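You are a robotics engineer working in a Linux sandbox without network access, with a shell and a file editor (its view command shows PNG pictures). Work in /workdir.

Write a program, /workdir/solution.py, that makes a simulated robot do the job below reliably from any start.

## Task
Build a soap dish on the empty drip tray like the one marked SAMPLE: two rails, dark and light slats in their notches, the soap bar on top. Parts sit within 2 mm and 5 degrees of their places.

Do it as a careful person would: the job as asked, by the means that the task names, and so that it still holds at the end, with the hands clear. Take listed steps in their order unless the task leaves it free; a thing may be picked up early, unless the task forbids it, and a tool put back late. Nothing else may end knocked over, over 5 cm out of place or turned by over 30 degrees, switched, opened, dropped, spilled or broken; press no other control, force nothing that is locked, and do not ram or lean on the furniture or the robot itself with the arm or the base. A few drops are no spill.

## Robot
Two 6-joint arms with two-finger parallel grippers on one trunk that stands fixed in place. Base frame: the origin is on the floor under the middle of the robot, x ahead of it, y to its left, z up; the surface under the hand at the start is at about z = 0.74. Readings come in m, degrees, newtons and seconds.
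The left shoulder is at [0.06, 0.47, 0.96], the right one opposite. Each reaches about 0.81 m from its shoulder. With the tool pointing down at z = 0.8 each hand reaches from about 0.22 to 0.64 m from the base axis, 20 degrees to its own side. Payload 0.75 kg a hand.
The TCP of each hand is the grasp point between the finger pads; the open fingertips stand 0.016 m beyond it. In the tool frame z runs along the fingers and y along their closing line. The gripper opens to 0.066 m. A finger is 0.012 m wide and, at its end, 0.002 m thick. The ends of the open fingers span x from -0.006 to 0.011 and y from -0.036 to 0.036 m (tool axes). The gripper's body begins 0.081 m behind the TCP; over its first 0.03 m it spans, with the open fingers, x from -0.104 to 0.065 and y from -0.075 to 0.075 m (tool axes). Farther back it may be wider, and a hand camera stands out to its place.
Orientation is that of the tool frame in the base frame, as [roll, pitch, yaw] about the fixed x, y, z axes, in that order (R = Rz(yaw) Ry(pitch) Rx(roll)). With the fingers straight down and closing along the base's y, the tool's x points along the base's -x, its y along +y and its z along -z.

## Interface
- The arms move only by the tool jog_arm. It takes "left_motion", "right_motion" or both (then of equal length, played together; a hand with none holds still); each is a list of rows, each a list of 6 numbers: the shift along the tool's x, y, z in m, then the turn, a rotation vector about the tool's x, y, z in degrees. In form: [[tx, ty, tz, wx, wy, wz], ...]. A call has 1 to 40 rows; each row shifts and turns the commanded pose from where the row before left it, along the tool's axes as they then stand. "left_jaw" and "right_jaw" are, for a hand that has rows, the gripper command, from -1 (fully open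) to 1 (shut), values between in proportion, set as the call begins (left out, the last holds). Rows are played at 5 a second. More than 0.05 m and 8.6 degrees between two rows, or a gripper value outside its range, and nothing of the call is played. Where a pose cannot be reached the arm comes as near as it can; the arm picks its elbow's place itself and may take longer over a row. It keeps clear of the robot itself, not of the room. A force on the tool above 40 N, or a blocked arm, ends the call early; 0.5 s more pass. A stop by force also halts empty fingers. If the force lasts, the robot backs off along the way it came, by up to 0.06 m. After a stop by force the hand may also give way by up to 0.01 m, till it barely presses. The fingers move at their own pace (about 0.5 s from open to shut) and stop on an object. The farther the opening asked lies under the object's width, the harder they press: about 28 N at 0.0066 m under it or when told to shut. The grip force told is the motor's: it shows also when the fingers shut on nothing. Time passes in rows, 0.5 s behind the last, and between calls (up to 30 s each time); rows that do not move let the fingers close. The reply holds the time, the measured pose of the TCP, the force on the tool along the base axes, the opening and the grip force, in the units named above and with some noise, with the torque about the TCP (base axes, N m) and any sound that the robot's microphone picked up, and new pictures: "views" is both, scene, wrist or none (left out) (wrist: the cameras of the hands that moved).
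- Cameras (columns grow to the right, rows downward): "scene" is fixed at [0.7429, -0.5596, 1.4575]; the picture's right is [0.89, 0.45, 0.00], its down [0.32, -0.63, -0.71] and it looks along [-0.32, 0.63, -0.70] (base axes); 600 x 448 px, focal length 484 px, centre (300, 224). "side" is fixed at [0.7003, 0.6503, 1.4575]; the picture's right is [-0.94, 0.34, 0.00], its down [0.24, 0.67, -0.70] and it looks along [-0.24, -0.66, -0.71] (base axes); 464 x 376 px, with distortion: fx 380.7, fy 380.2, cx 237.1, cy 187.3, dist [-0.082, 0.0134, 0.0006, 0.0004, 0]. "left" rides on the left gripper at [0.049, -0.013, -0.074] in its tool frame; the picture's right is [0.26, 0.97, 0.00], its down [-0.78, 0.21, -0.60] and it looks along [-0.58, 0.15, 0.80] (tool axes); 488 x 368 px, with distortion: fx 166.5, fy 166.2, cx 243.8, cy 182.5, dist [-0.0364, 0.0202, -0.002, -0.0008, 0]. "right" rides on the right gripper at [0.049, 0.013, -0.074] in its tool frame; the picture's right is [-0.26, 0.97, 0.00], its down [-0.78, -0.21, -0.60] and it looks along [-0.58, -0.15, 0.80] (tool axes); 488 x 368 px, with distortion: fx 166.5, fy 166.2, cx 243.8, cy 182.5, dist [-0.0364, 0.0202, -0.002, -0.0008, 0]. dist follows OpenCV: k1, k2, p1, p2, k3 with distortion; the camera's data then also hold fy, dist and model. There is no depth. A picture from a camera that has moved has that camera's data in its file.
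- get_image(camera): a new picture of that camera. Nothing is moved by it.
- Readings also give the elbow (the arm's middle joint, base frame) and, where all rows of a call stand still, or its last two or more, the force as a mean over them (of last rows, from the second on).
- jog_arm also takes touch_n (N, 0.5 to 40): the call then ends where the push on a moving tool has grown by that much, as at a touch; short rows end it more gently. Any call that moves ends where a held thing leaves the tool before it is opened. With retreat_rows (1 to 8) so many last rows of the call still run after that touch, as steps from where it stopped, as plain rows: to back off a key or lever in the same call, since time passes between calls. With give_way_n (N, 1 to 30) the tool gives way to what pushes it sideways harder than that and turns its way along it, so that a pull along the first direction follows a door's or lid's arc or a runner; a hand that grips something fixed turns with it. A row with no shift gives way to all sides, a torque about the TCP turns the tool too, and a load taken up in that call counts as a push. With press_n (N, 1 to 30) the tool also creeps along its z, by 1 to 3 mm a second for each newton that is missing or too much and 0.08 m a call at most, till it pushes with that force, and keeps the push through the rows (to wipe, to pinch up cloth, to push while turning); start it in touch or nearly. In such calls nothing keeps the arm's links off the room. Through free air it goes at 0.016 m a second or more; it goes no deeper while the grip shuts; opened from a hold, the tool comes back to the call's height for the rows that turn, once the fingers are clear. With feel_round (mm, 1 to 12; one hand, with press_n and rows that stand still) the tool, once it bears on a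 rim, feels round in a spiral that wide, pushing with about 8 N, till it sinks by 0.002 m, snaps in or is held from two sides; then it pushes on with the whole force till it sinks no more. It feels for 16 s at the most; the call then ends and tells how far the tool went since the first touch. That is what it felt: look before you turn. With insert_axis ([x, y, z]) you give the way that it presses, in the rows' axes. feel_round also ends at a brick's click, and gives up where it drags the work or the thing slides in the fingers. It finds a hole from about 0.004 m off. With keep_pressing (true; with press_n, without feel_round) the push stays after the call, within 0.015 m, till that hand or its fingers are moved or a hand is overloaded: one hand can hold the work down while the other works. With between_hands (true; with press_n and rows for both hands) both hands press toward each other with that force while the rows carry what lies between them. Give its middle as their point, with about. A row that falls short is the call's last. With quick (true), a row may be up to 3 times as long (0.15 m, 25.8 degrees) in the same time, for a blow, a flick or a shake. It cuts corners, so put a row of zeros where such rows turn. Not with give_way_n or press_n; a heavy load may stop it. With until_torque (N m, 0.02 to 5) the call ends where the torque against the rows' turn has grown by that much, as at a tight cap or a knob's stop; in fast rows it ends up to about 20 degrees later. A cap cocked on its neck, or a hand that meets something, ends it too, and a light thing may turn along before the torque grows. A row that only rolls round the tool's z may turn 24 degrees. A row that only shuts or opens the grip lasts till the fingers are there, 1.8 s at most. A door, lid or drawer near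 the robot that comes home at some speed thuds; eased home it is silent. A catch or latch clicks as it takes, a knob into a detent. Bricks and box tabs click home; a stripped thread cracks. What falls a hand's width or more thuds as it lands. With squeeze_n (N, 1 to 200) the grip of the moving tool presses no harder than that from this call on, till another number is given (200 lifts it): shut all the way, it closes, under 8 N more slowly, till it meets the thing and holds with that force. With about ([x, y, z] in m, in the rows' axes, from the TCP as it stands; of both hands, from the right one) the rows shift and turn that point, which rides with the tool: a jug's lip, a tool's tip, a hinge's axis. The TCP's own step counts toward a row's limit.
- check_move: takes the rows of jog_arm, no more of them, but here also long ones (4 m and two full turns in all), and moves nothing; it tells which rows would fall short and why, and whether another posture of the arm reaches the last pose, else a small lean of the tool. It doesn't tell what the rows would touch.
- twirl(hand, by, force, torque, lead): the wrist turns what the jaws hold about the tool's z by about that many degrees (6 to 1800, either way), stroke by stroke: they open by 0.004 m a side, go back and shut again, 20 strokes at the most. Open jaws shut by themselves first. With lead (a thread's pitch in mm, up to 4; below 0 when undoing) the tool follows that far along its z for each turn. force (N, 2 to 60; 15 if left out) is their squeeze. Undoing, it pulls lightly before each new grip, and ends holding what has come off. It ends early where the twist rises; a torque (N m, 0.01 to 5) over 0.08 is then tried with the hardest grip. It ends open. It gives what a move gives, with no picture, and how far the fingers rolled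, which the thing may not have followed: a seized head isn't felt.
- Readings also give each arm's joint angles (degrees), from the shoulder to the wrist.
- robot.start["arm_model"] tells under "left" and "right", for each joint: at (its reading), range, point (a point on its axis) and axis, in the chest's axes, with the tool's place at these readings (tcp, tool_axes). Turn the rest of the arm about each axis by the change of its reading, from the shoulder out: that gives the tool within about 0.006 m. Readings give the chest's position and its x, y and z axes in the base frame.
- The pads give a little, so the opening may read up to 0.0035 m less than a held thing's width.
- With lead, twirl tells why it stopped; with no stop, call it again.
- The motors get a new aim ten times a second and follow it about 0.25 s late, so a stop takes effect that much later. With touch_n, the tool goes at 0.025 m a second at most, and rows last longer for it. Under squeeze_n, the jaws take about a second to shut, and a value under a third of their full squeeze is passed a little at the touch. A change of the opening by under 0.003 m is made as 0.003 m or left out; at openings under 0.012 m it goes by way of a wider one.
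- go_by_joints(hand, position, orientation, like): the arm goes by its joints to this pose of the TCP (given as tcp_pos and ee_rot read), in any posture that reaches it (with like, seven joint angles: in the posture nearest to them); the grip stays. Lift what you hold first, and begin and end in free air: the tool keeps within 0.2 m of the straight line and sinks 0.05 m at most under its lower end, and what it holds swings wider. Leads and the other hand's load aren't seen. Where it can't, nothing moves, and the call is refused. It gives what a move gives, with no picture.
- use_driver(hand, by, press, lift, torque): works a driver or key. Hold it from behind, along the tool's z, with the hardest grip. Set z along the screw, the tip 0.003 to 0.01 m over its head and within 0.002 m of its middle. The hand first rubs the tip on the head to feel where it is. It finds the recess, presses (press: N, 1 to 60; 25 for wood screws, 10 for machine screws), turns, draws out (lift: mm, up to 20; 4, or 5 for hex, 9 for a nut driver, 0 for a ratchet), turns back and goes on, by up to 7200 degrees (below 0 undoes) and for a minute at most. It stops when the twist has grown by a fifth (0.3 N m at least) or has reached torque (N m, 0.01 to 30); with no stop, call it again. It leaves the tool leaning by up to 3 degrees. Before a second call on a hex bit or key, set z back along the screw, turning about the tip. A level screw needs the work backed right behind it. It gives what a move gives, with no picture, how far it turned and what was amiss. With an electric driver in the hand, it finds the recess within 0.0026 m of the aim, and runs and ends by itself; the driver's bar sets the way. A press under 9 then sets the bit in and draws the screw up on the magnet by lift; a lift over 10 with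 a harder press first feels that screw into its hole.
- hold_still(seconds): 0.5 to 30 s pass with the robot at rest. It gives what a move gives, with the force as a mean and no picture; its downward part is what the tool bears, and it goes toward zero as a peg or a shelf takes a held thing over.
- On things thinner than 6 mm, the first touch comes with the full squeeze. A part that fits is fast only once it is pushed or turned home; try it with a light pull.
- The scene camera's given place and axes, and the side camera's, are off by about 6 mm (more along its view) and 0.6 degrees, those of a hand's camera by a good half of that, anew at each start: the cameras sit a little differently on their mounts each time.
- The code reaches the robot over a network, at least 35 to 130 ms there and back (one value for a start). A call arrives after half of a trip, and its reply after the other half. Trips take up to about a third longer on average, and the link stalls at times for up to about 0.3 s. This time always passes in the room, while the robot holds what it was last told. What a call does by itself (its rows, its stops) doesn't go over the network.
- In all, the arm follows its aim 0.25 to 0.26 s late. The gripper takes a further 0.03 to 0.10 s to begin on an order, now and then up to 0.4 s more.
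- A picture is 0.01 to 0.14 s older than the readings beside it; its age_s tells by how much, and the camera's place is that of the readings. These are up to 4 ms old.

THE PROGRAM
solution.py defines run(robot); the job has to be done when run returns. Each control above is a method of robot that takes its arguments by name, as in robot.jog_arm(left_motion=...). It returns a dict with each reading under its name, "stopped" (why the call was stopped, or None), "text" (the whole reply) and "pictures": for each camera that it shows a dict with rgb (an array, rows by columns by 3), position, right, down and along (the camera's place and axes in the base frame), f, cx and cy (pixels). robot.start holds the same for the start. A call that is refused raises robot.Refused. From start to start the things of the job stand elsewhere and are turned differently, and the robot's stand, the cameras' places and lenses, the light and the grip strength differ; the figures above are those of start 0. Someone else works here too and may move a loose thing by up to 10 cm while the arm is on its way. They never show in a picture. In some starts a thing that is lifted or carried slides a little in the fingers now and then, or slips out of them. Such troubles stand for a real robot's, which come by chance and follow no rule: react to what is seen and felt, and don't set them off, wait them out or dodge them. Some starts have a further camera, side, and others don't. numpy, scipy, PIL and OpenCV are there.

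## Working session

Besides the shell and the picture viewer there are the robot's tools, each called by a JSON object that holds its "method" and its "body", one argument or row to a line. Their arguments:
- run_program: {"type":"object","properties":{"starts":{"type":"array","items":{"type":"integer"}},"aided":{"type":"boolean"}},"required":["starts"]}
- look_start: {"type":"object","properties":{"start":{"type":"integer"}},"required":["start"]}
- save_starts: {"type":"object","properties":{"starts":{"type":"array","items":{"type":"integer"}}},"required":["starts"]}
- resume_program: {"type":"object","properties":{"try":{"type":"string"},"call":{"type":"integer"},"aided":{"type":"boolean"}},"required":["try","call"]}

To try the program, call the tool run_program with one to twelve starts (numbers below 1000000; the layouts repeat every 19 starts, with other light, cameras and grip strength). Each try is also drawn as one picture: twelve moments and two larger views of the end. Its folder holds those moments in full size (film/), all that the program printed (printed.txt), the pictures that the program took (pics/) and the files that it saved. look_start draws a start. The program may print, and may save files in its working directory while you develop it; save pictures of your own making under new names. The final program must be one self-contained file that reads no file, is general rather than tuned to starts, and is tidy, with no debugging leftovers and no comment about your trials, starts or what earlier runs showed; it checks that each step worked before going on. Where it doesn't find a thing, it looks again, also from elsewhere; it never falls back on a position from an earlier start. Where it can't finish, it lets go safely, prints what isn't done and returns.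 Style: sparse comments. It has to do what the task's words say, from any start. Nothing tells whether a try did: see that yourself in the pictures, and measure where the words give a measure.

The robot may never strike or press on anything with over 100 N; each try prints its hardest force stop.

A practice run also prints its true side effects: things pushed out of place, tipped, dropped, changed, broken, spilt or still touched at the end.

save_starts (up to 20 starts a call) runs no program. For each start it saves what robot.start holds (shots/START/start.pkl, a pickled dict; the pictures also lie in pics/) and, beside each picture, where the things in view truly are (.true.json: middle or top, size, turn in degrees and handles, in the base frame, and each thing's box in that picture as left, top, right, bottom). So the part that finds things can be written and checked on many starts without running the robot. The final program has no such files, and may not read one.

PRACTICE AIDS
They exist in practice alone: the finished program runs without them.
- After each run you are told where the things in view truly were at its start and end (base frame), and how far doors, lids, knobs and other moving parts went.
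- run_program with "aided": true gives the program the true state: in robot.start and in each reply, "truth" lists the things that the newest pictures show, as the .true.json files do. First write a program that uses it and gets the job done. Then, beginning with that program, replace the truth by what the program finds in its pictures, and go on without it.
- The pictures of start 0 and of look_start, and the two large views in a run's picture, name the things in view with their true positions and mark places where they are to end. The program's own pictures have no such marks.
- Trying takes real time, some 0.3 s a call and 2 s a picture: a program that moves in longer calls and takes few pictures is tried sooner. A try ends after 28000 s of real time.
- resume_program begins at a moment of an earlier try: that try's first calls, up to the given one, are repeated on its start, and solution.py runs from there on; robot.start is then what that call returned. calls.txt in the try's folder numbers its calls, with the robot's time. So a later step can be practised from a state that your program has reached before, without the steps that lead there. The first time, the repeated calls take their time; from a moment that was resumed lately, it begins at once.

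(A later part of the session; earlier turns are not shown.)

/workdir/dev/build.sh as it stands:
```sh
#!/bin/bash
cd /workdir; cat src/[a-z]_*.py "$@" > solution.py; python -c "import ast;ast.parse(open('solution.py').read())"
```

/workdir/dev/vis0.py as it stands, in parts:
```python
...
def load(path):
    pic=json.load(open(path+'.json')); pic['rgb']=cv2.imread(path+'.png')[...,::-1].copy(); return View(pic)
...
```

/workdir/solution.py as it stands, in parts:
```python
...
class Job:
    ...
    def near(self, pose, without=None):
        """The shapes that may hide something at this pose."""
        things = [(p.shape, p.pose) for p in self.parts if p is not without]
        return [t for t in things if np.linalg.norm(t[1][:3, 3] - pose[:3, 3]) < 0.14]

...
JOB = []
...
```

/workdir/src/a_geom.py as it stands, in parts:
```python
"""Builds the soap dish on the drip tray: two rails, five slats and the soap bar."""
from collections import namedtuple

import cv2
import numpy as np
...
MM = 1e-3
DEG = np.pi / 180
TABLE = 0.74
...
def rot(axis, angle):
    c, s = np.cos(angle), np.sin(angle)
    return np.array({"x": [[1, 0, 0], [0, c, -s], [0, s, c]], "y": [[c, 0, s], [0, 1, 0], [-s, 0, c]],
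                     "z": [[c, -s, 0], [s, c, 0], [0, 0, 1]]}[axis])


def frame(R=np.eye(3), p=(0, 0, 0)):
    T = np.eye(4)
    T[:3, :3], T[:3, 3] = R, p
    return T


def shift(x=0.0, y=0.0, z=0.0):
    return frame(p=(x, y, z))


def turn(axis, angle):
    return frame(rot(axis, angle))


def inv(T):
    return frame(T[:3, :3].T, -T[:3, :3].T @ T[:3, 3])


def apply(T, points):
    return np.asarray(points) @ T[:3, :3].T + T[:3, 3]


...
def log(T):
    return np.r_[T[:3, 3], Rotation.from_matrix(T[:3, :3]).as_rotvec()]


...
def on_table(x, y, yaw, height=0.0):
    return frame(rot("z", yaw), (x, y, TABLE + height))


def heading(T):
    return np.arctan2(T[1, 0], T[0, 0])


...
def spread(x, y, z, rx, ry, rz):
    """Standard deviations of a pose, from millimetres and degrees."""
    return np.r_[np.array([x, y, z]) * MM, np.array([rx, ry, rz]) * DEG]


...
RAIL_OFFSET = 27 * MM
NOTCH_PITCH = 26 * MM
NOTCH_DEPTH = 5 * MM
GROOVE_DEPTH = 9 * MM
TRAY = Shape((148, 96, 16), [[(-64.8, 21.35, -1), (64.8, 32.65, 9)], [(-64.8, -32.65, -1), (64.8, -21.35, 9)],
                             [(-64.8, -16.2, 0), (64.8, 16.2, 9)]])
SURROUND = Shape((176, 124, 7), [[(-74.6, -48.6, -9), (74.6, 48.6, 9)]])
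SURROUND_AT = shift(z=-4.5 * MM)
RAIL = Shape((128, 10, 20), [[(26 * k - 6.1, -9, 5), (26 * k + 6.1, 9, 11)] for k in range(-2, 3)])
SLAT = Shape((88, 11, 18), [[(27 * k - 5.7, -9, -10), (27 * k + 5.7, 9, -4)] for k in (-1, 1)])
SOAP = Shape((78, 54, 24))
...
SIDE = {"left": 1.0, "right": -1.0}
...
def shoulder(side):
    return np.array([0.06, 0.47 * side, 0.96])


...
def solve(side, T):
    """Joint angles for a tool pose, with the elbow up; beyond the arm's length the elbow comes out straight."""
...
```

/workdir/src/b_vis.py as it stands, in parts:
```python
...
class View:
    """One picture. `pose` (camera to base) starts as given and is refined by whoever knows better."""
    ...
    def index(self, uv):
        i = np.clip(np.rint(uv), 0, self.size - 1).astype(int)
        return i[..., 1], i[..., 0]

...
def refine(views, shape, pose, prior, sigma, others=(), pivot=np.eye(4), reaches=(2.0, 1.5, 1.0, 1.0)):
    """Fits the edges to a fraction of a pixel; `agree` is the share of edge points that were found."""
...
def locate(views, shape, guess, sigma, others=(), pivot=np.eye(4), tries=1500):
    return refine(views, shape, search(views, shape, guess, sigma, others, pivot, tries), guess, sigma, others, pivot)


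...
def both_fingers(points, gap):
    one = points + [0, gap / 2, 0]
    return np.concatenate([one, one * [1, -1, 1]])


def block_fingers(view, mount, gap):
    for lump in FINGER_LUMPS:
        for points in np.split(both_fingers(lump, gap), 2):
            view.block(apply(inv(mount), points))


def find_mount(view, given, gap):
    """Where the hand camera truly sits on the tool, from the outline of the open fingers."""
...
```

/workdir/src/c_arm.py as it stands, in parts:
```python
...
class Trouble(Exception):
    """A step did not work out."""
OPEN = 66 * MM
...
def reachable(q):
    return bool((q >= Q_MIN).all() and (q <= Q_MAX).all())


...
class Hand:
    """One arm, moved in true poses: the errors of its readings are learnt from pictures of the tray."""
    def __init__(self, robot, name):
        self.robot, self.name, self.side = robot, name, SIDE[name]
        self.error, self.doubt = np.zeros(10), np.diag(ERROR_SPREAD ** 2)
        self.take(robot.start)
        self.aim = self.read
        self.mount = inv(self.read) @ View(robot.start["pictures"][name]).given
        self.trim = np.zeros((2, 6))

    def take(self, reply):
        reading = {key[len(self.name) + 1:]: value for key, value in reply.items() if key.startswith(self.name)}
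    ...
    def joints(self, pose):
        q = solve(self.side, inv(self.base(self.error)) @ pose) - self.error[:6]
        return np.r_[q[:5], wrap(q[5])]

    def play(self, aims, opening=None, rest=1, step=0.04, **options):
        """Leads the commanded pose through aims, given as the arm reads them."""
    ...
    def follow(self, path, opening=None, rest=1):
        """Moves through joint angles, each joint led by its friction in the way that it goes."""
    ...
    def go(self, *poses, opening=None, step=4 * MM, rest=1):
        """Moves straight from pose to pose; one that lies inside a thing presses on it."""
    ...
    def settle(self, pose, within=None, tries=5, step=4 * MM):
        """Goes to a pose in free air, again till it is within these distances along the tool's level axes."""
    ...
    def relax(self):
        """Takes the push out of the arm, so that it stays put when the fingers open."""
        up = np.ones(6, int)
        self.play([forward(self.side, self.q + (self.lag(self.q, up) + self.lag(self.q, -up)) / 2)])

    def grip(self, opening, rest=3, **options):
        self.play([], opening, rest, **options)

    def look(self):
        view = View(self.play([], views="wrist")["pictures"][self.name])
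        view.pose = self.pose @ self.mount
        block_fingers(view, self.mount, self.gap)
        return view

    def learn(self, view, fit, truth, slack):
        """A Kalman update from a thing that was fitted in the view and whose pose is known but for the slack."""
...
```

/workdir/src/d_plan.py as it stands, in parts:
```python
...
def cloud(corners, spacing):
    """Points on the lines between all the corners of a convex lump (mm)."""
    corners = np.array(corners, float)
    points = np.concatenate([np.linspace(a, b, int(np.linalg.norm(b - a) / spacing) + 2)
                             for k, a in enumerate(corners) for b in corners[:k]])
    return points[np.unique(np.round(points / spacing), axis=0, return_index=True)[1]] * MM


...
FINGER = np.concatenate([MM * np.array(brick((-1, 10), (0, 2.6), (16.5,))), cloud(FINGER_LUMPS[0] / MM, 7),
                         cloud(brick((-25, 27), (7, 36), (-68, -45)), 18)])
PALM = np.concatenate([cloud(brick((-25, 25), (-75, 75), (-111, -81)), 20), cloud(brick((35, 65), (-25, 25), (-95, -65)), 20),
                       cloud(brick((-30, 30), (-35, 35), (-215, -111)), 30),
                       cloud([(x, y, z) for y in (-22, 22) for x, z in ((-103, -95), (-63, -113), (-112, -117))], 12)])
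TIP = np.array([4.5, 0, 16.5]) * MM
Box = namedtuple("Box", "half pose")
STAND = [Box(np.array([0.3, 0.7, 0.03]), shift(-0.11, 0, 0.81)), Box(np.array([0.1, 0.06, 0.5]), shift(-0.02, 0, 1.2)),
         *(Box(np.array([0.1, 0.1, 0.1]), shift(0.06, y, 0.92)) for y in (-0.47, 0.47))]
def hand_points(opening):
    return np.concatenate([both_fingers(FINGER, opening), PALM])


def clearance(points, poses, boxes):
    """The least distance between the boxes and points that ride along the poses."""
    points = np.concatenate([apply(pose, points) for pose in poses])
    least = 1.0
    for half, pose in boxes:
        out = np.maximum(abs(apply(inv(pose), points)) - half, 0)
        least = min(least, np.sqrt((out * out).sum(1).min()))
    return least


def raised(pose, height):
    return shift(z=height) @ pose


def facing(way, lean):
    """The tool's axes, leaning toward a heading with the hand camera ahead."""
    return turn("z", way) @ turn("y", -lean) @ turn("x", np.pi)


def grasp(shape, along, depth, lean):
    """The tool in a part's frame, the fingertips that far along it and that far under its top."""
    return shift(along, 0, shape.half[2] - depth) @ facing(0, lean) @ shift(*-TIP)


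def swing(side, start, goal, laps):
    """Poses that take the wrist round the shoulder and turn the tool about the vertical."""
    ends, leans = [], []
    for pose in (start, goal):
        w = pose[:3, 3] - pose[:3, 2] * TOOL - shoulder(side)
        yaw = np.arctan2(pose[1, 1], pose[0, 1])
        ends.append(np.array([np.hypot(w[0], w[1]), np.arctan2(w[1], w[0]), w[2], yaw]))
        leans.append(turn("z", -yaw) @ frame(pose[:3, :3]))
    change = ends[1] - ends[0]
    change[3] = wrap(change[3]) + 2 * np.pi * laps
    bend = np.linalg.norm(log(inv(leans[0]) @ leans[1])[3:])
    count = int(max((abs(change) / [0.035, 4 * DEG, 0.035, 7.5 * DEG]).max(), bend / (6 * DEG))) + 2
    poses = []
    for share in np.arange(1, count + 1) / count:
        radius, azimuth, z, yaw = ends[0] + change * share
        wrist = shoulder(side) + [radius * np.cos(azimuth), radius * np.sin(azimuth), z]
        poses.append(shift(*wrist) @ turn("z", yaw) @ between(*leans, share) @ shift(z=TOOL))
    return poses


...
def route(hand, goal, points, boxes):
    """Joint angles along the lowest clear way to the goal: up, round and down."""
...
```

```bash
cd /workdir && python - <<'EOF'
s=open('/workdir/src/d_plan.py').read()
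a=s.index('def grasp('); b=s.index('def swing(')
s=s[:a]+'''def grasp(shape, along, depth, lean, roll=0.0):
    """The tool in a part's frame, the fingertips that far along it and that far under its top."""
    return shift(along, 0, shape.half[2] - depth) @ turn("x", roll) @ facing(0, lean) @ shift(*-TIP)


def tipped(shape, roll):
    """Tips a part over its lower long edge."""
    edge = shape.half * [0, -np.sign(roll), -1]
    return shift(*edge) @ turn("x", roll) @ shift(*-edge)


def ends(pose):
    return pose, pose @ turn("z", np.pi)


'''+s[b:]
s=s.replace('''    for half, pose in boxes:
        out = np.maximum(abs(apply(inv(pose), points)) - half, 0)
        least = min(least, np.sqrt((out * out).sum(1).min()))
''','''    for half, pose in boxes:
        out = np.maximum(abs((points - pose[:3, 3]) @ pose[:3, :3]) - half, 0)
        least = min(least, np.sqrt((out * out).sum(1).min()))
''')
open('/workdir/src/d_plan.py','w').write(s)
EOF
cat > src/f_job.py <<'EOF'


# ---------------------------------------------------------------- the job

SHAPES = {"rail": RAIL, "dark": SLAT, "light": SLAT, "soap": SOAP}
FLOOR = TRAY.half[2] - GROOVE_DEPTH
SLAT_BOTTOM = FLOOR + 2 * RAIL.half[2] - 2 * NOTCH_DEPTH
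DEPTH = {RAIL: 6.5 * MM, SLAT: 7 * MM, SOAP: 11 * MM}
# Where along a part the fingers may hold it to set it in, with what each place costs.
HOLDS = {RAIL: {-54 * MM: 0}, SLAT: {0 * MM: 0, -7 * MM: 0.8, -14 * MM: 2.5}, SOAP: {-12 * MM: 0, -24 * MM: 1}}
PITCH = {RAIL: 7 * DEG, SLAT: 0.0, SOAP: 0.0}
LEANS = np.array([42, 38, 33, 27]) * DEG
TABLE_TOP = Box(np.array([1.0, 1.0, 0.1]), shift(z=TABLE - 0.1))
ON_TABLE = spread(1e3, 1e3, 0.5, 0.5, 0.3, 1e3)

Seat = namedtuple("Seat", "kind pose")
Move = namedtuple("Move", "cost hand part start hold goal roll seat")


class Part:
    def __init__(self, kind, pose):
        self.kind, self.shape, self.pose = kind, SHAPES[kind], pose
        self.seat, self.moves = None, 0

    @property
    def box(self):
        return Box(self.shape.half, self.pose)


def stages(pattern):
    """The places in the tray's frame, in the order of the work."""
    rails = [Seat("rail", shift(0, k * RAIL_OFFSET, FLOOR + RAIL.half[2])) for k in (-1, 1)]
    slats = [Seat(kind, shift((k - 2) * NOTCH_PITCH, 0, SLAT_BOTTOM + SLAT.half[2]) @ turn("z", np.pi / 2))
             for k, kind in enumerate(pattern)]
    return rails, slats, [Seat("soap", shift(z=SLAT_BOTTOM + 2 * SLAT.half[2] + SOAP.half[2]))]


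def opening_for(shape, spare):
    return min(2 * shape.half[1] + spare, OPEN)


def inward(hand, pose):
    """The sign of the roll that tips a part's top toward the hand's shoulder."""
    return -np.sign(apply(inv(pose), shoulder(hand.side))[1])


def within_reach(hand, pose):
    away = (pose[:3, 3] - shoulder(hand.side)) * [1, 1, 0]
    return all(reachable(hand.joints(shift(*step) @ pose)) for step in (away / np.linalg.norm(away) * 4 * MM, (0, 0, 0.04)))


class Job:
    def __init__(self, robot):
        self.robot = robot
        self.hands = [Hand(robot, name) for name in SIDE]
        self.tray = None
        self.parts, self.clutter = [], []
        self.busy = None

    # ------------------------------------------------------------ planning

    def boxes(self, without=None):
        tray = [Box(TRAY.half, self.tray), Box(SURROUND.half, self.tray @ SURROUND_AT)]
        return [*STAND, *tray, *self.clutter, *(p.box for p in self.parts if p is not without)]

    def near(self, pose, without=None):
        """The shapes that may hide something at this pose."""
        things = [(p.shape, p.pose) for p in self.parts if p is not without]
        return [t for t in things if np.linalg.norm(t[1][:3, 3] - pose[:3, 3]) < 0.14]

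    def room(self, tool, part, spare):
        """What is left between the opened hand and everything but the part, on its way down to this pose."""
        poses, boxes = (tool, raised(tool, 12 * MM), raised(tool, 30 * MM)), self.boxes(part)
        return min(clearance(both_fingers(FINGER, opening_for(part.shape, spare)), poses, boxes),
                   clearance(PALM, poses, [TABLE_TOP, *boxes]) - 6 * MM)

    def best_pick(self, hand, part, pose, along, lean):
        """The cost, the part's pose seen from the better end, and the grasp; None if there is none."""
        found = []
        for start in ends(pose):
            for roll in np.array([0, 5, -5, 10, -10, 15, 20]) * DEG * inward(hand, start):
                hold = grasp(part.shape, along, DEPTH[part.shape], lean, roll)
                if within_reach(hand, start @ hold):
                    room = self.room(start @ hold, part, 16 * MM)
                    if room > 3 * MM:
                        found.append(((roll / (10 * DEG)) ** 2 + max(8 - room / MM, 0) * 0.4, start, hold))
                        break
        return min(found, key=lambda f: f[0], default=None)

    def best_setting(self, hand, seat, part, along, lean):
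        """The cost, the seat's pose seen from the hand's end, and the roll that brings it within reach."""
        shape = part.shape
        hold = grasp(shape, along, DEPTH[shape], lean - PITCH[shape])
        for roll in np.arange(0 if shape is SOAP else 10, 23, 1.5) * DEG:
            for goal in ends(self.tray @ seat.pose):
                signed = (roll + 1e-6) * inward(hand, goal)
                tool = goal @ tipped(shape, signed) @ hold
                if within_reach(hand, tool):
                    loose = [p.box for p in self.parts if p is not part and not p.seat]
                    if clearance(hand_points(opening_for(shape, 10 * MM)), [tool], loose + self.clutter) > 4 * MM:
                        return max(roll / DEG - 10, 0) * 0.5, goal, signed
        return None

    def direct_moves(self, seats, parts, poses):
        for hand in self.hands:
            for along, penalty in HOLDS[parts[0].shape].items():
                for lean in LEANS:
                    settings = [(seat, self.best_setting(hand, seat, parts[0], along, lean)) for seat in seats]
                    settings = [(seat, setting) for seat, setting in settings if setting]
                    for part, pose in zip(parts, poses):
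                        mine = [entry for entry in settings if entry[0].kind == part.kind]
                        pick = mine and self.best_pick(hand, part, pose, along, lean)
                        for seat, (cost, goal, roll) in mine if pick else ():
                            cost += pick[0] + penalty + abs(lean - 38 * DEG) + 0.3 * (hand is not self.busy)
                            yield Move(cost, hand, part, pick[1], pick[2], goal, roll, seat)

    def free_spots(self, part):
        spots = [on_table(x, y, yaw, part.shape.half[2]) for x in np.arange(0.3, 0.52, 0.035)
                 for y in np.arange(-0.25, 0.26, 0.035) for yaw in (-40 * DEG, 0, 40 * DEG)]
        spots.sort(key=lambda spot: np.linalg.norm(spot[:3, 3] - part.pose[:3, 3]))
        outline, boxes = cloud(part.shape.corners / MM, 12), self.boxes(part)
        return (spot for spot in spots if clearance(outline, [spot], boxes) > 30 * MM)

    def staging_move(self, seats, parts, limit):
        """Takes a part to a spot on the table from where a move cheaper than the limit sets it in."""
        picks = []
        for part, hand in product(parts, self.hands):
            reach = part.shape.half[0] - 12 * MM
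            for along, lean in product((0, -reach / 2, -reach), (15 * DEG, *LEANS)):
                pick = self.best_pick(hand, part, part.pose, along, lean)
                if pick:
                    picks.append((pick[0] + 2 * part.moves + abs(lean - 33 * DEG) - 10 * along, hand, part, *pick[1:], along, lean))
        for cost, hand, part, start, hold, along, lean in sorted(picks, key=lambda p: p[0])[:8]:
            level = grasp(part.shape, along, DEPTH[part.shape], lean)
            goals = (goal for spot in self.free_spots(part) for goal in ends(spot)
                     if within_reach(hand, goal @ level) and self.room(goal @ level, part, 16 * MM) > 8 * MM)
            for goal in islice(goals, 12):
                if any(move.cost < limit for move in self.direct_moves(seats, [part], [goal])):
                    return Move(cost, hand, part, start, hold, goal, 0.0, None)
        return None

    def choose(self, seats):
        parts = [p for p in self.parts if not p.seat and any(p.kind == seat.kind for seat in seats)]
        if not parts:
            raise Trouble(f"no {seats[0].kind} part is in sight")
        direct = min(self.direct_moves(seats, parts, [p.pose for p in parts]), key=lambda m: m.cost, default=None)
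        ideal = min((setting[0] + penalty for hand, seat in product(self.hands, seats)
                     for along, penalty in HOLDS[parts[0].shape].items()
                     for setting in [self.best_setting(hand, seat, parts[0], along, LEANS[0])] if setting), default=0)
        if direct and direct.cost < ideal + 3.5 + 3 * direct.part.moves:
            return direct
        move = self.staging_move(seats, parts, ideal + 1.5) or direct
        if not move:
            raise Trouble(f"no {seats[0].kind} part can be reached")
        return move

    # ------------------------------------------------------------ moving and looking

    def travel(self, hand, goal, opening=None, load=None):
        if self.busy not in (None, hand):
            self.park(self.busy)
        self.busy = hand
        points = hand_points(max(hand.gap, opening or 0))
        if load:
            points = np.concatenate([points, apply(inv(hand.hold), cloud(load.shape.corners / MM, 12))])
        hand.follow(route(hand, goal, points, [TABLE_TOP, *self.boxes(load)]), opening, rest=2)

    def park(self, hand):
        self.travel(hand, shift(0.29, 0.4 * hand.side, 0.98) @ facing(np.pi, 0))
        self.busy = None

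    def see_tray(self, hand, view, first=False, load=None):
        others = [(SURROUND, self.tray @ SURROUND_AT), *self.near(self.tray)]
        pivot = inv(self.tray) @ view.pose
        fit = refine([view], TRAY, self.tray, self.tray, spread(5, 5, 5, 2, 2, 2), others, pivot)
        if first or fit.agree < 0.7:
            sigma = spread(6, 6, 5, 3.5, 3.5, 3.5) if first else spread(2, 2, 2, 1, 1, 1)
            fit = max(fit, locate([view], TRAY, self.tray, sigma, others, pivot, 4000 if first else 1200), key=lambda f: f.agree)
        if fit.agree > 0.5:
            hand.learn(view, fit, self.tray, spread(0.2, 0.2, 0.2, 0.12, 0.12, 0.12))
        trace("tray", hand, view, fit)
        return fit.agree > 0.5

    def calibrate(self, hand):
        centre = self.tray[:3, 3]
        outward = np.arctan2(*(centre - shoulder(hand.side))[1::-1])
        for k, bearing in enumerate((-40, -85, 45)):
            way = outward + bearing * DEG * hand.side
            poses = [shift(*centre) @ shift(-d * np.cos(outward) - 0.09 * np.cos(way), -d * np.sin(outward) - 0.09 * np.sin(way), 0.08)
                     @ facing(way, 42 * DEG) for d in np.arange(0, 0.2, 0.01)]
            self.travel(hand, next(p for p in poses if hand.joints(p)[1] < 62 * DEG and reachable(hand.joints(p))), OPEN * 0.6)
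            view = hand.look()
            if k == 0:
                hand.mount, agree = find_mount(view, hand.mount, hand.gap)
                trace("mount", hand, agree)
                hand.place(view)
            self.see_tray(hand, view, first=k == 0)

    def see_part(self, hand, part, sigma, tries=1200):
        view = hand.look()
        fit = locate([view], part.shape, part.pose, sigma, self.near(part.pose, part), tries=tries)
        trace("part", hand, view, fit, part)
        if fit.agree < 0.5:
            raise Trouble(f"the {part.kind} part is not where it was seen")
        level = on_table(*fit.pose[:2, 3], heading(fit.pose), part.shape.half[2])
        part.pose = fit.pose
        if abs(fit.pose[2, 3] - level[2, 3]) < 7 * MM:
            free = refine([view], part.shape, fit.pose, fit.pose, spread(5, 5, 5, 4, 4, 4), self.near(part.pose, part), reaches=(1.0, 1.0))
            seen = hand.learn(view, free, level, ON_TABLE)
            part.pose = on_table(*seen[:2, 3], heading(seen), part.shape.half[2])
            trace("learn", hand, free, level)

    def see_held(self, hand, part, tray=False):
        """Measures how the part sits in the fingers; they fix all but its slide and its pitch."""
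        view = hand.look()
        part.pose = hand.pose @ inv(hand.hold)
        if tray:
            self.see_tray(hand, view)
        tip = apply(hand.hold, TIP)
        square = grasp(part.shape, tip[0], part.shape.half[2] - tip[2], np.arctan2(hand.hold[0, 2], -hand.hold[2, 2]))
        fit = locate([view], part.shape, hand.pose @ inv(square), spread(2.5, 0.5, 2, 0.7, 4, 0.7),
                     self.near(part.pose, part), shift(*tip), 500)
        trace("held", hand, view, fit, part)
        if fit.agree < 0.45:
            raise Trouble(f"the {part.kind} part is not seen in the fingers")
        part.pose, hand.hold = fit.pose, inv(fit.pose) @ hand.pose

    # ------------------------------------------------------------ handling

    def pick(self, move):
        hand, part, hold = move.hand, move.part, move.hold
        part.pose = move.start
        part.moves += 1
        self.travel(hand, raised(part.pose @ hold, 40 * MM), opening_for(part.shape, 16 * MM))
        self.see_part(hand, part, spread(6, 6, 2, 0.7, 0.7, 3))
        hand.settle(raised(part.pose @ hold, 15 * MM), (3, 2, 3), step=8 * MM)
        self.see_part(hand, part, spread(2, 2, 1.5, 0.5, 0.5, 1), 500)
        hand.settle(part.pose @ hold, (1.8, 1.8, 1.2))
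        trace("down", hand, part.pose @ hold)
        hand.grip(0)
        trace("shut", hand, part.pose @ hold)
        hand.hold = inv(part.pose) @ hand.pose
        if abs(hand.gap + 1 * MM - 2 * part.shape.half[1]) > 3 * MM:
            raise Trouble(f"the fingers missed the {part.kind} part")
        hand.go(raised(hand.pose, 30 * MM), step=10 * MM)
        self.see_held(hand, part)

    def release(self, hand, part):
        hand.relax()
        hand.grip(opening_for(part.shape, 10 * MM if part.shape is not SOAP else OPEN))
        hand.hold = None
        hand.go(raised(hand.pose, 12 * MM), raised(hand.pose, 35 * MM), step=8 * MM)

    def put_down(self, move):
        hand, part = move.hand, move.part
        self.travel(hand, raised(move.goal, 25 * MM) @ hand.hold, load=part)
        self.see_held(hand, part)
        hand.settle(raised(move.goal, 6 * MM) @ hand.hold, (4, 4, 2), step=8 * MM)
        hand.go(raised(move.goal, -2.5 * MM) @ hand.hold)
        part.pose = on_table(*(hand.pose @ inv(hand.hold))[:2, 3], heading(move.goal), part.shape.half[2])
        self.release(hand, part)

    def offset(self, move, x, y, z, pitch=0.0):
        """The tool's pose with the gripped spot that far (mm) from its place; y leads away from the lower edge."""
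        tip = shift(*apply(move.hand.hold, TIP))
        return (move.goal @ shift(x * MM, y * MM * np.sign(move.roll), z * MM) @ tipped(move.part.shape, move.roll)
                @ tip @ turn("y", pitch) @ inv(tip) @ move.hand.hold)

    def offset_now(self, move):
        tip = [apply(inv(move.goal) @ tool, TIP) for tool in (move.hand.pose, self.offset(move, 0, 0, 0))]
        return (tip[0] - tip[1]) / MM * [1, np.sign(move.roll), 1]

    def hover(self, move, x, y, z):
        hand, part, pitch = move.hand, move.part, PITCH[move.part.shape]
        self.travel(hand, self.offset(move, x, y, z + 18, pitch), load=part)
        self.see_held(hand, part, tray=True)
        hand.settle(self.offset(move, x, y, z + 3, pitch), (2.5, 2.5, 2.5), step=6 * MM)
        self.see_held(hand, part, tray=True)
        hand.settle(self.offset(move, x, y, z, pitch), (2, 1.5, 2))

    def set_rail(self, move):
        """The far end dips into the groove and finds its wall and its end; then the rest follows."""
        hand = move.hand
        self.hover(move, -1.5, 2.5, 28)
        for steps in ([(-1.5, 2.5, 20), (-1.5, -1.5, 17), (-1.5, 0.5, 13.5)], [(3, 1.5, 12.5), (3, 1.5, 6), (1, 0, 2), (0.5, 0.8, -2)]):
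            hand.go(*(self.offset(move, *step, PITCH[RAIL]) for step in steps), step=2 * MM)
            trace("step", hand, self, move)

    def set_slat(self, move):
        """The lower edge finds the notches' wall; then the slat slides along them till it drops over the rails."""
        hand = move.hand
        self.hover(move, 0, 2.5, 14)
        hand.go(self.offset(move, 0, 2.5, 6), step=2 * MM)
        for x, y in ((0, 2.5), (0, -2.5), (0, 0), (5, 0), (-5, 0), (0, -2.5), (7, 0), (-7, 0), (0, 2.5), (0, -4), (0, 0)):
            trace("step", hand, self, move)
            z = self.offset_now(move)[2]
            if z < 1.0:
                break
            hand.go(self.offset(move, x, y, z - 3.5), step=2 * MM)
        hand.go(self.offset(move, 0, 0.3, -3), step=2 * MM)
        trace("step", hand, self, move)

    def set_soap(self, move):
        hand = move.hand
        self.hover(move, 0, 0, 5)
        hand.settle(self.offset(move, 0, 0, 1.5), (0.7, 0.7, 1.5), tries=12)
        trace("step", hand, self, move)

    def see_seated(self, hand, part, pose):
        view = hand.look()
        part.pose = pose
        self.see_tray(hand, view)
        fit = locate([view], part.shape, pose, spread(2, 1.5, 3, 2, 3, 2), self.near(pose, part))
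        trace("part", hand, view, fit, part)
        part.pose = fit.pose
        tips = part.shape.half * [[1, 0, 1], [-1, 0, 1]]
        return fit.agree > 0.5 and abs(apply(inv(pose) @ fit.pose, tips) - tips).max() < 2.5 * MM

    def carry_out(self, move):
        trace("move", move.hand, move)
        self.pick(move)
        if not move.seat:
            return self.put_down(move)
        {RAIL: self.set_rail, SLAT: self.set_slat, SOAP: self.set_soap}[move.part.shape](move)
        self.release(move.hand, move.part)
        if self.see_seated(move.hand, move.part, move.goal):
            move.part.seat = move.seat
        else:
            raise Trouble("not seated")

    def build(self, pattern):
        for seats in stages(pattern):
            while True:
                empty = [seat for seat in seats if not any(p.seat and np.allclose(p.seat.pose, seat.pose) for p in self.parts)]
                if not empty:
                    break
                self.carry_out(self.choose(empty))
                trace("state", self)
EOF
python - <<'EOF'
s=open('/workdir/src/a_geom.py').read()
s=s.replace("from collections import namedtuple\n","from collections import namedtuple\nfrom itertools import islice, product\n")
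open('/workdir/src/a_geom.py','w').write(s)
s=open('/workdir/src/c_arm.py').read()
s=s.replace('''        view = View(self.play([], views="wrist")["pictures"][self.name])
        view.pose = self.pose @ self.mount
        block_fingers(view, self.mount, self.gap)
        return view
''','''        return self.place(View(self.play([], views="wrist")["pictures"][self.name]))

    def place(self, view):
        view.pose = self.pose @ self.mount
        view.blocked[:] = 0
        block_fingers(view, self.mount, self.gap)
        return view
''').replace("        self.trim = np.zeros((2, 6))\n","        self.trim = np.zeros((2, 6))\n        self.hold = None\n")
open('/workdir/src/c_arm.py','w').write(s)
EOF
cat > dev/tr.py <<'EOF'


import pickle, time
np.set_printoptions(precision=1, suppress=True, linewidth=170)
U = np.array([1e3] * 3 + [1 / DEG] * 3)
COUNT = [0]; LAGS = []; JOB = []; CALLS = [0]; LAST = [None]
NAMES = {RAIL: 'RAIL', SLAT: 'SLAT', SOAP: 'SOAP', TRAY: 'TRAY'}
def snap(tag, view, items):
    COUNT[0] += 1
    d = dict(tag=tag, rgb=view.rgb, f=view.f, c=view.c, k=view.k, pose=view.pose, given=view.given, blocked=np.packbits(view.blocked),
             items=[(NAMES[s], T) for s, T in items if s in NAMES])
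    pickle.dump(d, open('v%03d.pkl' % COUNT[0], 'wb'))
    return 'v%03d' % COUNT[0]
def watch(robot):
    inner = robot.jog_arm
    class R:
        start = robot.start; Refused = robot.Refused
        def __getattr__(self, n):
            f = getattr(robot, n)
            def g(*a, **k):
                CALLS[0] += 1; LAST[0] = f(*a, **k); return LAST[0]
            return g
    return R()
def trace(tag, hand=None, *a):
    if tag == 'tray':
        view, fit = a
        print('  tray', hand.name, 'agree %.2f' % fit.agree, 'err', hand.error[:6] / DEG, hand.error[6:9] / MM, round(hand.error[9] / DEG, 2), snap(tag, view, [(TRAY, JOB[0].tray)]))
    elif tag in ('part', 'held'):
        view, fit, part = a
        h = inv(fit.pose) @ hand.pose
        print('  ' + tag, part.kind, 'agree %.2f' % fit.agree, 'change', log(inv(part.pose) @ fit.pose) * U, 'z %.1f' % ((fit.pose[2, 3] - TABLE) / MM), 'tip', apply(h, TIP) / MM, 'lean %.1f' % (np.arctan2(h[0, 2], -h[2, 2]) / DEG),
              snap(tag, view, [(part.shape, fit.pose)]))
    elif tag == 'learn':
        print('    learn', log(inv(a[1]) @ a[0].pose) * U, 'err', hand.error[:6] / DEG, hand.error[6:9] / MM)
    elif tag in ('down', 'shut'):
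        print('  ' + tag, 'miss', (hand.pose[:3, 3] - a[0][:3, 3]) / MM, 'F', hand.force, 'gap %.1f' % (hand.gap / MM))
    elif tag == 'lag':
        LAGS.append(dict(hand=hand.name, path=np.array(a[0]), way=a[1], c=solve(hand.side, a[2][-1]), q=hand.q, held=hand.hold is not None, trim=hand.trim.copy(), caller=__import__('sys')._getframe(3).f_code.co_name))
    elif tag == 'step':
        print('  step', a[0].offset_now(a[1]), 'F', hand.force)
    elif tag == 'move':
        m = a[0]; tip = apply(m.hold, TIP)
        print('MOVE call', CALLS[0], 't', LAST[0] and LAST[0]['t'], m.part.kind, m.start[:2, 3] / MM, hand.name, 'cost %.1f' % m.cost, 'along %.0f' % (tip[0] / MM), 'lean %.0f' % (np.arcsin(m.hold[0, 2]) / DEG), 'pickroll %.0f' % (np.arcsin(m.hold[2, 1]) / DEG),
              'SEAT' if m.seat else 'STAGE', m.goal[:2, 3] / MM, 'yaw %.0f' % (heading(m.goal) / DEG), 'roll %.1f' % (m.roll / DEG))
    elif tag == 'state':
        save_state(hand, 'state%03d.pkl' % CALLS[0]); pickle.dump(LAGS, open('lags.pkl', 'wb'))
    else:
        print(tag, getattr(hand, 'name', hand), *a)
def from_truth(job, truth):
    JOB.append(job)
    for t in truth:
        n = t['name']; T = frame(rot('z', t['yaw'] * DEG), t['centre'])
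        if n == 'drip tray': job.tray = T
        elif 'rail' in n: job.parts.append(Part('rail', T))
        elif 'slat' in n: job.parts.append(Part(n.split()[0], T))
        elif 'soap bar' in n: job.parts.append(Part('soap', T))
        else: job.clutter.append(Box(np.array(t['size']) / 2, T))
def save_state(job, fn='state.pkl'):
    rest = {k: v for k, v in job.__dict__.items() if k not in ('robot', 'hands', 'parts', 'clutter', 'busy', 'views', 'fixed')}
    pickle.dump(dict(rest=rest, calls=CALLS[0], busy=job.busy and job.busy.name, parts=[{k: (tuple(v) if k == 'seat' and v else v) for k, v in p.__dict__.items() if k != 'shape'} for p in job.parts], clutter=[tuple(c) for c in job.clutter],
                     hands=[{k: v for k, v in h.__dict__.items() if k != 'robot'} for h in job.hands]), open(fn, 'wb'))
def load_state(robot, fn):
    d = pickle.load(open(fn, 'rb')); job = Job.__new__(Job); JOB.append(job); job.robot = robot
    job.__dict__.update(d['rest']); job.clutter = [Box(*c) for c in d['clutter']]; job.parts = []; CALLS[0] = d['calls']
    for p in d['parts']:
        P = Part(p['kind'], p['pose']); P.__dict__.update(p); P.seat = P.seat and Seat(*P.seat); job.parts.append(P)
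    job.hands = []
    for h in d['hands']:
        H = Hand.__new__(Hand); H.__dict__.update(h); H.robot = robot; job.hands.append(H)
    job.busy = next((h for h in job.hands if h.name == d['busy']), None)
    return job
EOF
cat > dev/plan_test.py <<'EOF'
exec(open('/workdir/dev/common.py').read())
exec(open('/workdir/dev/tr.py').read())
def truth_of(s):
    th={}
    for c in ['scene','side','left','right']:
        try: t=json.load(open(f'/workdir/shots/{s}/pics/000_{c}.true.json'))
        except: continue
        for x in t['things']: th[(x['name'],tuple(x['centre']))]=x
    return list(th.values())
class Fake: pass
if 'plan_test' in sys.argv[0]:
  for s in map(int,sys.argv[1:]) if len(sys.argv)>1 else range(19):
    r=Fake(); r.start=pickle.load(open(f'/workdir/shots/{s}/start.pkl','rb'))
    job=Job(r); from_truth(job,truth_of(s)); print('---',s,len(job.parts),len(job.clutter)); t0=time.time()
    def carry(m):
        trace('move',m.hand,m); m.part.pose=m.goal; m.part.seat=m.seat; m.part.moves+=1; job.busy=m.hand
    job.carry_out=carry; save_state=lambda *a:None
    try: job.build(['dark','light','dark','light','dark'])
    except Trouble as e: print('TROUBLE',e)
    print('time %.1f'%(time.time()-t0))
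EOF
cd /tmp && python /workdir/dev/plan_test.py 0 1 2 9
```

```text
--- 0 8 3
MOVE call 0 t None rail [331.  98.] right cost 0.3 along -54 lean 38 pickroll 0 SEAT [561.  30.] yaw 90 roll -10.0
MOVE call 0 t None rail [ 608. -191.] right cost 0.6 along 0 lean 15 pickroll -5 STAGE [ 510. -145.] yaw -40 roll 0.0
MOVE call 0 t None rail [ 510. -145.] left cost 0.3 along -54 lean 38 pickroll 0 SEAT [615.  30.] yaw -90 roll 10.0
MOVE call 0 t None dark [ 439. -175.] right cost 0.3 along 0 lean 38 pickroll 0 SEAT [588. -22.] yaw 0 roll 10.0
MOVE call 0 t None dark [425.  38.] left cost 0.6 along 0 lean 33 pickroll -5 SEAT [588.  82.] yaw 0 roll -10.0
MOVE call 0 t None dark [526. 232.] left cost 0.4 along 0 lean 27 pickroll 5 SEAT [588.  30.] yaw 0 roll -10.0
MOVE call 0 t None light [687. 174.] left cost 1.0 along 0 lean 38 pickroll 10 SEAT [588.  56.] yaw 0 roll -10.0
TROUBLE no light part can be reached
time 1.4
--- 1 8 3
MOVE call 0 t None rail [319.  49.] right cost 0.3 along -54 lean 38 pickroll 0 SEAT [561. -20.] yaw 90 roll -10.0
MOVE call 0 t None rail [ 595. -181.] right cost 0.8 along -54 lean 38 pickroll 0 SEAT [615. -20.] yaw 90 roll -11.5
MOVE call 0 t None dark [ 368. -198.] right cost 0.0 along 0 lean 38 pickroll 0 SEAT [588. -20.] yaw 0 roll 10.0
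MOVE call 0 t None light [443.  30.] right cost 0.1 along 0 lean 33 pickroll 0 SEAT [588. -46.] yaw 0 roll 10.0
MOVE call 0 t None dark [351. 218.] left cost 0.3 along 0 lean 38 pickroll 0 SEAT [588.  32.] yaw 0 roll -10.0
MOVE call 0 t None light [459. 203.] left cost 0.2 along 0 lean 38 pickroll 5 SEAT [588.   6.] yaw 0 roll -10.0
TROUBLE no dark part can be reached
time 6.0
--- 2 8 3
MOVE call 0 t None rail [ 323. -141.] right cost 0.3 along -54 lean 38 pickroll 0 SEAT [561. -20.] yaw 90 roll -10.0
MOVE call 0 t None rail [ 412. -275.] right cost 1.6 along -54 lean 33 pickroll 0 SEAT [615. -20.] yaw 90 roll -13.0
MOVE call 0 t None dark [349.  36.] right cost 0.0 along 0 lean 38 pickroll 0 SEAT [588. -20.] yaw 0 roll 10.0
MOVE call 0 t None dark [404. 250.] left cost 0.3 along 0 lean 38 pickroll 0 SEAT [588.  32.] yaw 0 roll -10.0
MOVE call 0 t None dark [379. 148.] left cost 0.0 along 0 lean 33 pickroll 0 STAGE [370. 135.] yaw 40 roll 0.0
MOVE call 0 t None dark [370. 135.] right cost 0.3 along 0 lean 38 pickroll 0 SEAT [588. -72.] yaw 0 roll 10.0
MOVE call 0 t None light [732. 199.] left cost 1.5 along -32 lean 42 pickroll -10 STAGE [510. 240.] yaw 0 roll 0.0
MOVE call 0 t None light [510. 240.] left cost 0.0 along 0 lean 38 pickroll 0 SEAT [588.   6.] yaw 0 roll -10.0
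TROUBLE no light part can be reached
time 1.9
--- 9 8 2Traceback (most recent call last):
  File "/workdir/dev/plan_test.py", line 18, in <module>
    try: job.build(['dark','light','dark','light','dark'])
         ~~~~~~~~~^^^^^^^^^^^^^^^^^^^^^^^^^^^^^^^^^^^^^^^^
  File "/workdir/src/f_job.py", line 337, in build
    self.carry_out(self.choose(empty))
                   ~~~~~~~~~~~^^^^^^^
  File "/workdir/src/f_job.py", line 146, in choose
    direct = min(self.direct_moves(seats, parts, [p.pose for p in parts]), key=lambda m: m.cost, default=None)
  File "/workdir/src/f_job.py", line 108, in direct_moves
    settings = [(seat, self.best_setting(hand, seat, parts[0], along, lean)) for seat in seats]
                       ~~~~~~~~~~~~~~~~~^^^^^^^^^^^^^^^^^^^^^^^^^^^^^^^^^^^
  File "/workdir/src/f_job.py", line 95, in best_setting
    for goal in ends(self.tray @ seat.pose):
                     ~~~~~~~~~~^~~~~~~~~~~
ValueError: matmul: Input operand 0 does not have enough dimensions (has 0, gufunc core with signature (n?,k),(k,m?)->(n?,m?) requires 1)
```

```bash
cd /workdir && python - <<'EOF'
s=open('/workdir/src/f_job.py').read()
a=s.index('    def best_pick('); b=s.index('    # ------------------------------------------------------------ moving and looking')
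s=s[:a]+'''    def best_pick(self, hand, part, pose, along, lean):
        """The cost, the part's pose seen from the better end, and the grasp; None if there is none."""
        found = []
        for start in ends(pose):
            for roll in PICK_ROLLS * inward(hand, start):
                hold = grasp(part.shape, along, DEPTH[part.shape], lean, roll)
                if within_reach(hand, start @ hold):
                    room = self.room(start @ hold, part, 16 * MM)
                    if room > 3 * MM:
                        found.append(((roll / (11 * DEG)) ** 2 + max(8 - room / MM, 0) * 0.4, start, hold))
                        break
        return min(found, key=lambda f: f[0], default=None)

    def settings(self, seats, shape):
        """All the ways to hold a part over these seats, each with the least roll that brings it within reach."""
        loose = [p.box for p in self.parts if not p.seat and p.pose[2, 3] < TABLE + 14 * MM] + self.clutter
        points = hand_points(opening_for(shape, 10 * MM))
        for hand, seat, (along, penalty), lean in product(self.hands, seats, HOLDS[shape].items(), LEANS):
            hold = grasp(shape, along, DEPTH[shape], lean - PITCH[shape])
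            for roll, goal in product(np.arange(0.1 if shape is SOAP else 10, 24, 1.5) * DEG, ends(self.tray @ seat.pose)):
                tool = goal @ tipped(shape, roll * inward(hand, goal)) @ hold
                if within_reach(hand, tool) and clearance(points, [tool], loose) > 4 * MM:
                    cost = max(roll / DEG - 10, 0) * 0.5 + penalty + 3 * abs(lean - 38 * DEG)
                    yield Setting(cost, hand, along, lean, goal, roll * inward(hand, goal), seat)
                    break

    def direct_moves(self, settings, part, pose):
        picks = {}
        for cost, hand, along, lean, goal, roll, seat in settings:
            if seat.kind == part.kind:
                if (hand, along, lean) not in picks:
                    picks[hand, along, lean] = self.best_pick(hand, part, pose, along, lean)
                pick = picks[hand, along, lean]
                if pick:
                    yield Move(cost + pick[0] + 0.3 * (hand is not self.busy), hand, part, *pick[1:], goal, roll, seat)

    def free_spots(self, part):
        spots = [on_table(x, y, yaw, part.shape.half[2]) for x in np.arange(0.3, 0.53, 0.032)
                 for y in np.arange(-0.256, 0.26, 0.032) for yaw in np.array([-60, -30, 0, 30, 60]) * DEG]
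        spots.sort(key=lambda spot: np.linalg.norm(spot[:3, 3] - part.pose[:3, 3]))
        outline, boxes = cloud(part.shape.corners / MM, 12), self.boxes(part)
        return [spot for spot in spots if clearance(outline, [spot], boxes) > 25 * MM]

    def staging_move(self, settings, part):
        """Takes a part to a spot on the table from where one of the best settings can take it on."""
        settings = sorted((s for s in settings if s.seat.kind == part.kind), key=lambda s: s.cost)[:4]
        picks, end = [], part.shape.half[0] - 12 * MM
        for hand, along, lean in product(self.hands, (0, -end / 2, -end), (15 * DEG, *LEANS)):
            pick = self.best_pick(hand, part, part.pose, along, lean)
            if pick:
                picks.append((pick[0] + 2 * abs(lean - 33 * DEG) - 10 * along, hand, *pick[1:], along, lean))
        spots = self.free_spots(part) if picks and settings else []
        for slack, (cost, hand, start, hold, along, lean) in product((1, 4), sorted(picks, key=lambda p: p[0])[:4]):
            level = grasp(part.shape, along, DEPTH[part.shape], lean)
            for goal in (goal for spot in spots for goal in ends(spot)):
                if within_reach(hand, goal @ level) and self.room(goal @ level, part, 16 * MM) > 8 * MM:
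                    for move in self.direct_moves(settings, part, goal):
                        if move.cost < settings[0].cost + slack:
                            return Move(cost + move.cost + 2.5 + 3 * part.moves, hand, part, start, hold, goal, 0.0, None)
        return None

    def choose(self, seats):
        parts = [p for p in self.parts if not p.seat and any(p.kind == seat.kind for seat in seats)]
        if not parts:
            raise Trouble(f"no {seats[0].kind} part is in sight")
        settings = list(self.settings(seats, parts[0].shape))
        moves = [move for part in parts for move in self.direct_moves(settings, part, part.pose)]
        if min((m.cost for m in moves), default=99) > min((s.cost for s in settings), default=0) + 2.5:
            moves += filter(None, (self.staging_move(settings, part) for part in parts))
        if not moves:
            raise Trouble(f"no {seats[0].kind} part can be reached")
        return min(moves, key=lambda move: move.cost)

'''+s[b:]
s=s.replace('''Move = namedtuple(''','''Setting = namedtuple("Setting", "cost hand along lean goal roll seat")
Move = namedtuple(''').replace("TABLE_TOP = ","PICK_ROLLS = np.array([0, 5, -5, 10, -10, 15, 20, 24, 28, 32, 36]) * DEG\nTABLE_TOP = ")
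open('/workdir/src/f_job.py','w').write(s)
s=open('/workdir/dev/plan_test.py').read()
s=s.replace("    return list(th.values())","    L=list(th.values())\n    if not any(x['name']=='drip tray' for x in L): L.append(dict(name='drip tray',centre=[.638,.08,.748],yaw=-90))\n    return L")
open('/workdir/dev/plan_test.py','w').write(s)
EOF
cd /tmp && python /workdir/dev/plan_test.py > /tmp/plan.txt; sed 's/MOVE call 0 t None//' /tmp/plan.txt | awk '/---|TROUBLE|time|STAGE/ || ($0 ~ /cost [2-9]/) || ($0 ~ /cost 1[0-9]/)'
```

```text
--- 0 8 3
 rail [ 608. -191.] right cost 3.6 along 0 lean 33 pickroll -10 STAGE [ 524. -128.] yaw 120 roll 0.0
 light [700. 274.] left cost 7.9 along 0 lean 15 pickroll -24 STAGE [524. 256.] yaw -60 roll 0.0
time 2.2
--- 1 8 3
 dark [588. 162.] left cost 3.4 along 0 lean 33 pickroll -5 STAGE [492.  96.] yaw 30 roll 0.0
time 2.6
--- 2 8 3
 dark [379. 148.] left cost 3.0 along 0 lean 33 pickroll 0 STAGE [364. 160.] yaw 60 roll 0.0
 light [732. 199.] left cost 4.3 along -32 lean 42 pickroll -10 STAGE [524. 224.] yaw -60 roll 0.0
 light [651. 166.] left cost 8.2 along 0 lean 15 pickroll -24 STAGE [460.  64.] yaw 30 roll 0.0
time 3.7
--- 3 8 2
 light [694. 216.] left cost 7.4 along 0 lean 27 pickroll 28 SEAT [588.  56.] yaw 0 roll -10.0
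time 2.4
--- 4 8 3
 dark [355.  60.] left cost 3.0 along 0 lean 27 pickroll 0 STAGE [364.  64.] yaw -60 roll 0.0
 light [517. 216.] left cost 3.6 along -32 lean 33 pickroll 0 STAGE [428. 128.] yaw 60 roll 0.0
 soap [516. 136.] left cost 3.5 along 0 lean 33 pickroll 5 STAGE [460. 128.] yaw 30 roll 0.0
time 5.0
--- 5 8 3
 rail [ 587. -216.] right cost 10.0 along 0 lean 15 pickroll 24 STAGE [ 524. -224.] yaw 0 roll 0.0
time 3.0
--- 6 8 3
time 1.4
--- 7 8 2
time 1.5
--- 8 8 2
 light [334. 134.] left cost 3.0 along 0 lean 33 pickroll 0 STAGE [332. 128.] yaw 120 roll 0.0
time 2.4
--- 9 8 2
 rail [ 383. -133.] right cost 7.2 along 0 lean 33 pickroll 0 STAGE [ 396. -128.] yaw -60 roll 0.0
 rail [ 396. -128.] left cost 5.0 along -54 lean 38 pickroll 5 SEAT [665.  80.] yaw -90 roll 19.0
 dark [347.  -6.] left cost 6.4 along 0 lean 15 pickroll 0 STAGE [332.   0.] yaw -150 roll 0.0
 dark [332.   0.] left cost 3.3 along -7 lean 42 pickroll 0 SEAT [638.  28.] yaw 0 roll -14.5
 soap [684. 320.] left cost 6.0 along 0 lean 15 pickroll 15 STAGE [524. 256.] yaw -60 roll 0.0
time 2.9
--- 10 8 2
 rail [ 413. -196.] right cost 2.8 along 0 lean 33 pickroll 0 STAGE [ 364. -192.] yaw -60 roll 0.0
 rail [ 495. -125.] right cost 2.7 along 0 lean 27 pickroll 0 STAGE [ 492. -128.] yaw -60 roll 0.0
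time 2.4
--- 11 8 2
 rail [623. -94.] right cost 2.8 along -54 lean 42 pickroll 0 SEAT [561.  80.] yaw 90 roll -14.5
 rail [ 359. -132.] right cost 3.0 along 0 lean 33 pickroll 0 STAGE [ 364. -128.] yaw -60 roll 0.0
time 2.4
--- 12 8 2
 rail [624. 115.] left cost 4.1 along -52 lean 33 pickroll -5 STAGE [428. 160.] yaw 60 roll 0.0
 dark [512. 180.] left cost 3.3 along 0 lean 33 pickroll 0 STAGE [396. 160.] yaw 60 roll 0.0
 light [573. 159.] left cost 3.3 along 0 lean 33 pickroll 0 STAGE [396. 160.] yaw 60 roll 0.0
time 5.0
--- 13 8 2
 dark [478. 236.] left cost 3.2 along 0 lean 27 pickroll 0 STAGE [364. 160.] yaw 60 roll 0.0
 soap [447. 112.] left cost 2.3 along -24 lean 38 pickroll 0 SEAT [588. -20.] yaw -90 roll 12.1
time 3.4
--- 14 8 1
 rail [ 619. -195.] right cost 3.2 along 0 lean 33 pickroll 0 STAGE [ 524. -192.] yaw -30 roll 0.0
time 1.8
--- 15 8 2
 dark [438. 216.] left cost 3.3 along 0 lean 33 pickroll 0 STAGE [396. 160.] yaw 60 roll 0.0
time 2.8
--- 16 8 3
 light [478.  93.] left cost 3.3 along 0 lean 33 pickroll 0 STAGE [492.  96.] yaw 30 roll 0.0
 dark [578. 140.] left cost 3.3 along 0 lean 33 pickroll 0 STAGE [492.  96.] yaw 30 roll 0.0
time 3.4
--- 17 8 1
 rail [ 542. -212.] right cost 4.1 along 0 lean 15 pickroll -5 STAGE [ 524. -224.] yaw -60 roll 0.0
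 dark [374. 153.] left cost 3.3 along 0 lean 33 pickroll 0 STAGE [364. 160.] yaw 30 roll 0.0
time 2.5
--- 18 8 3
 rail [ 338. -168.] right cost 2.8 along 0 lean 33 pickroll 0 STAGE [ 364. -160.] yaw -60 roll 0.0
time 2.7
```

```bash
cd /workdir && cat > dev/x4.py <<'EOF'


def run(robot):
    robot = watch(robot)
    job = Job(robot); from_truth(job, robot.start['truth'])
    left, right = job.hands
    try:
        job.park(right)
        job.calibrate(left)
        job.calibrate(right)
        trace('state', job)
        job.build(['dark', 'light', 'dark', 'light', 'dark'])
        job.park(job.busy)
    except Trouble as e:
        print('TROUBLE', e)
    trace('state', job)
EOF
dev/build.sh dev/tr.py dev/x4.py
```

```text
(no output)
```

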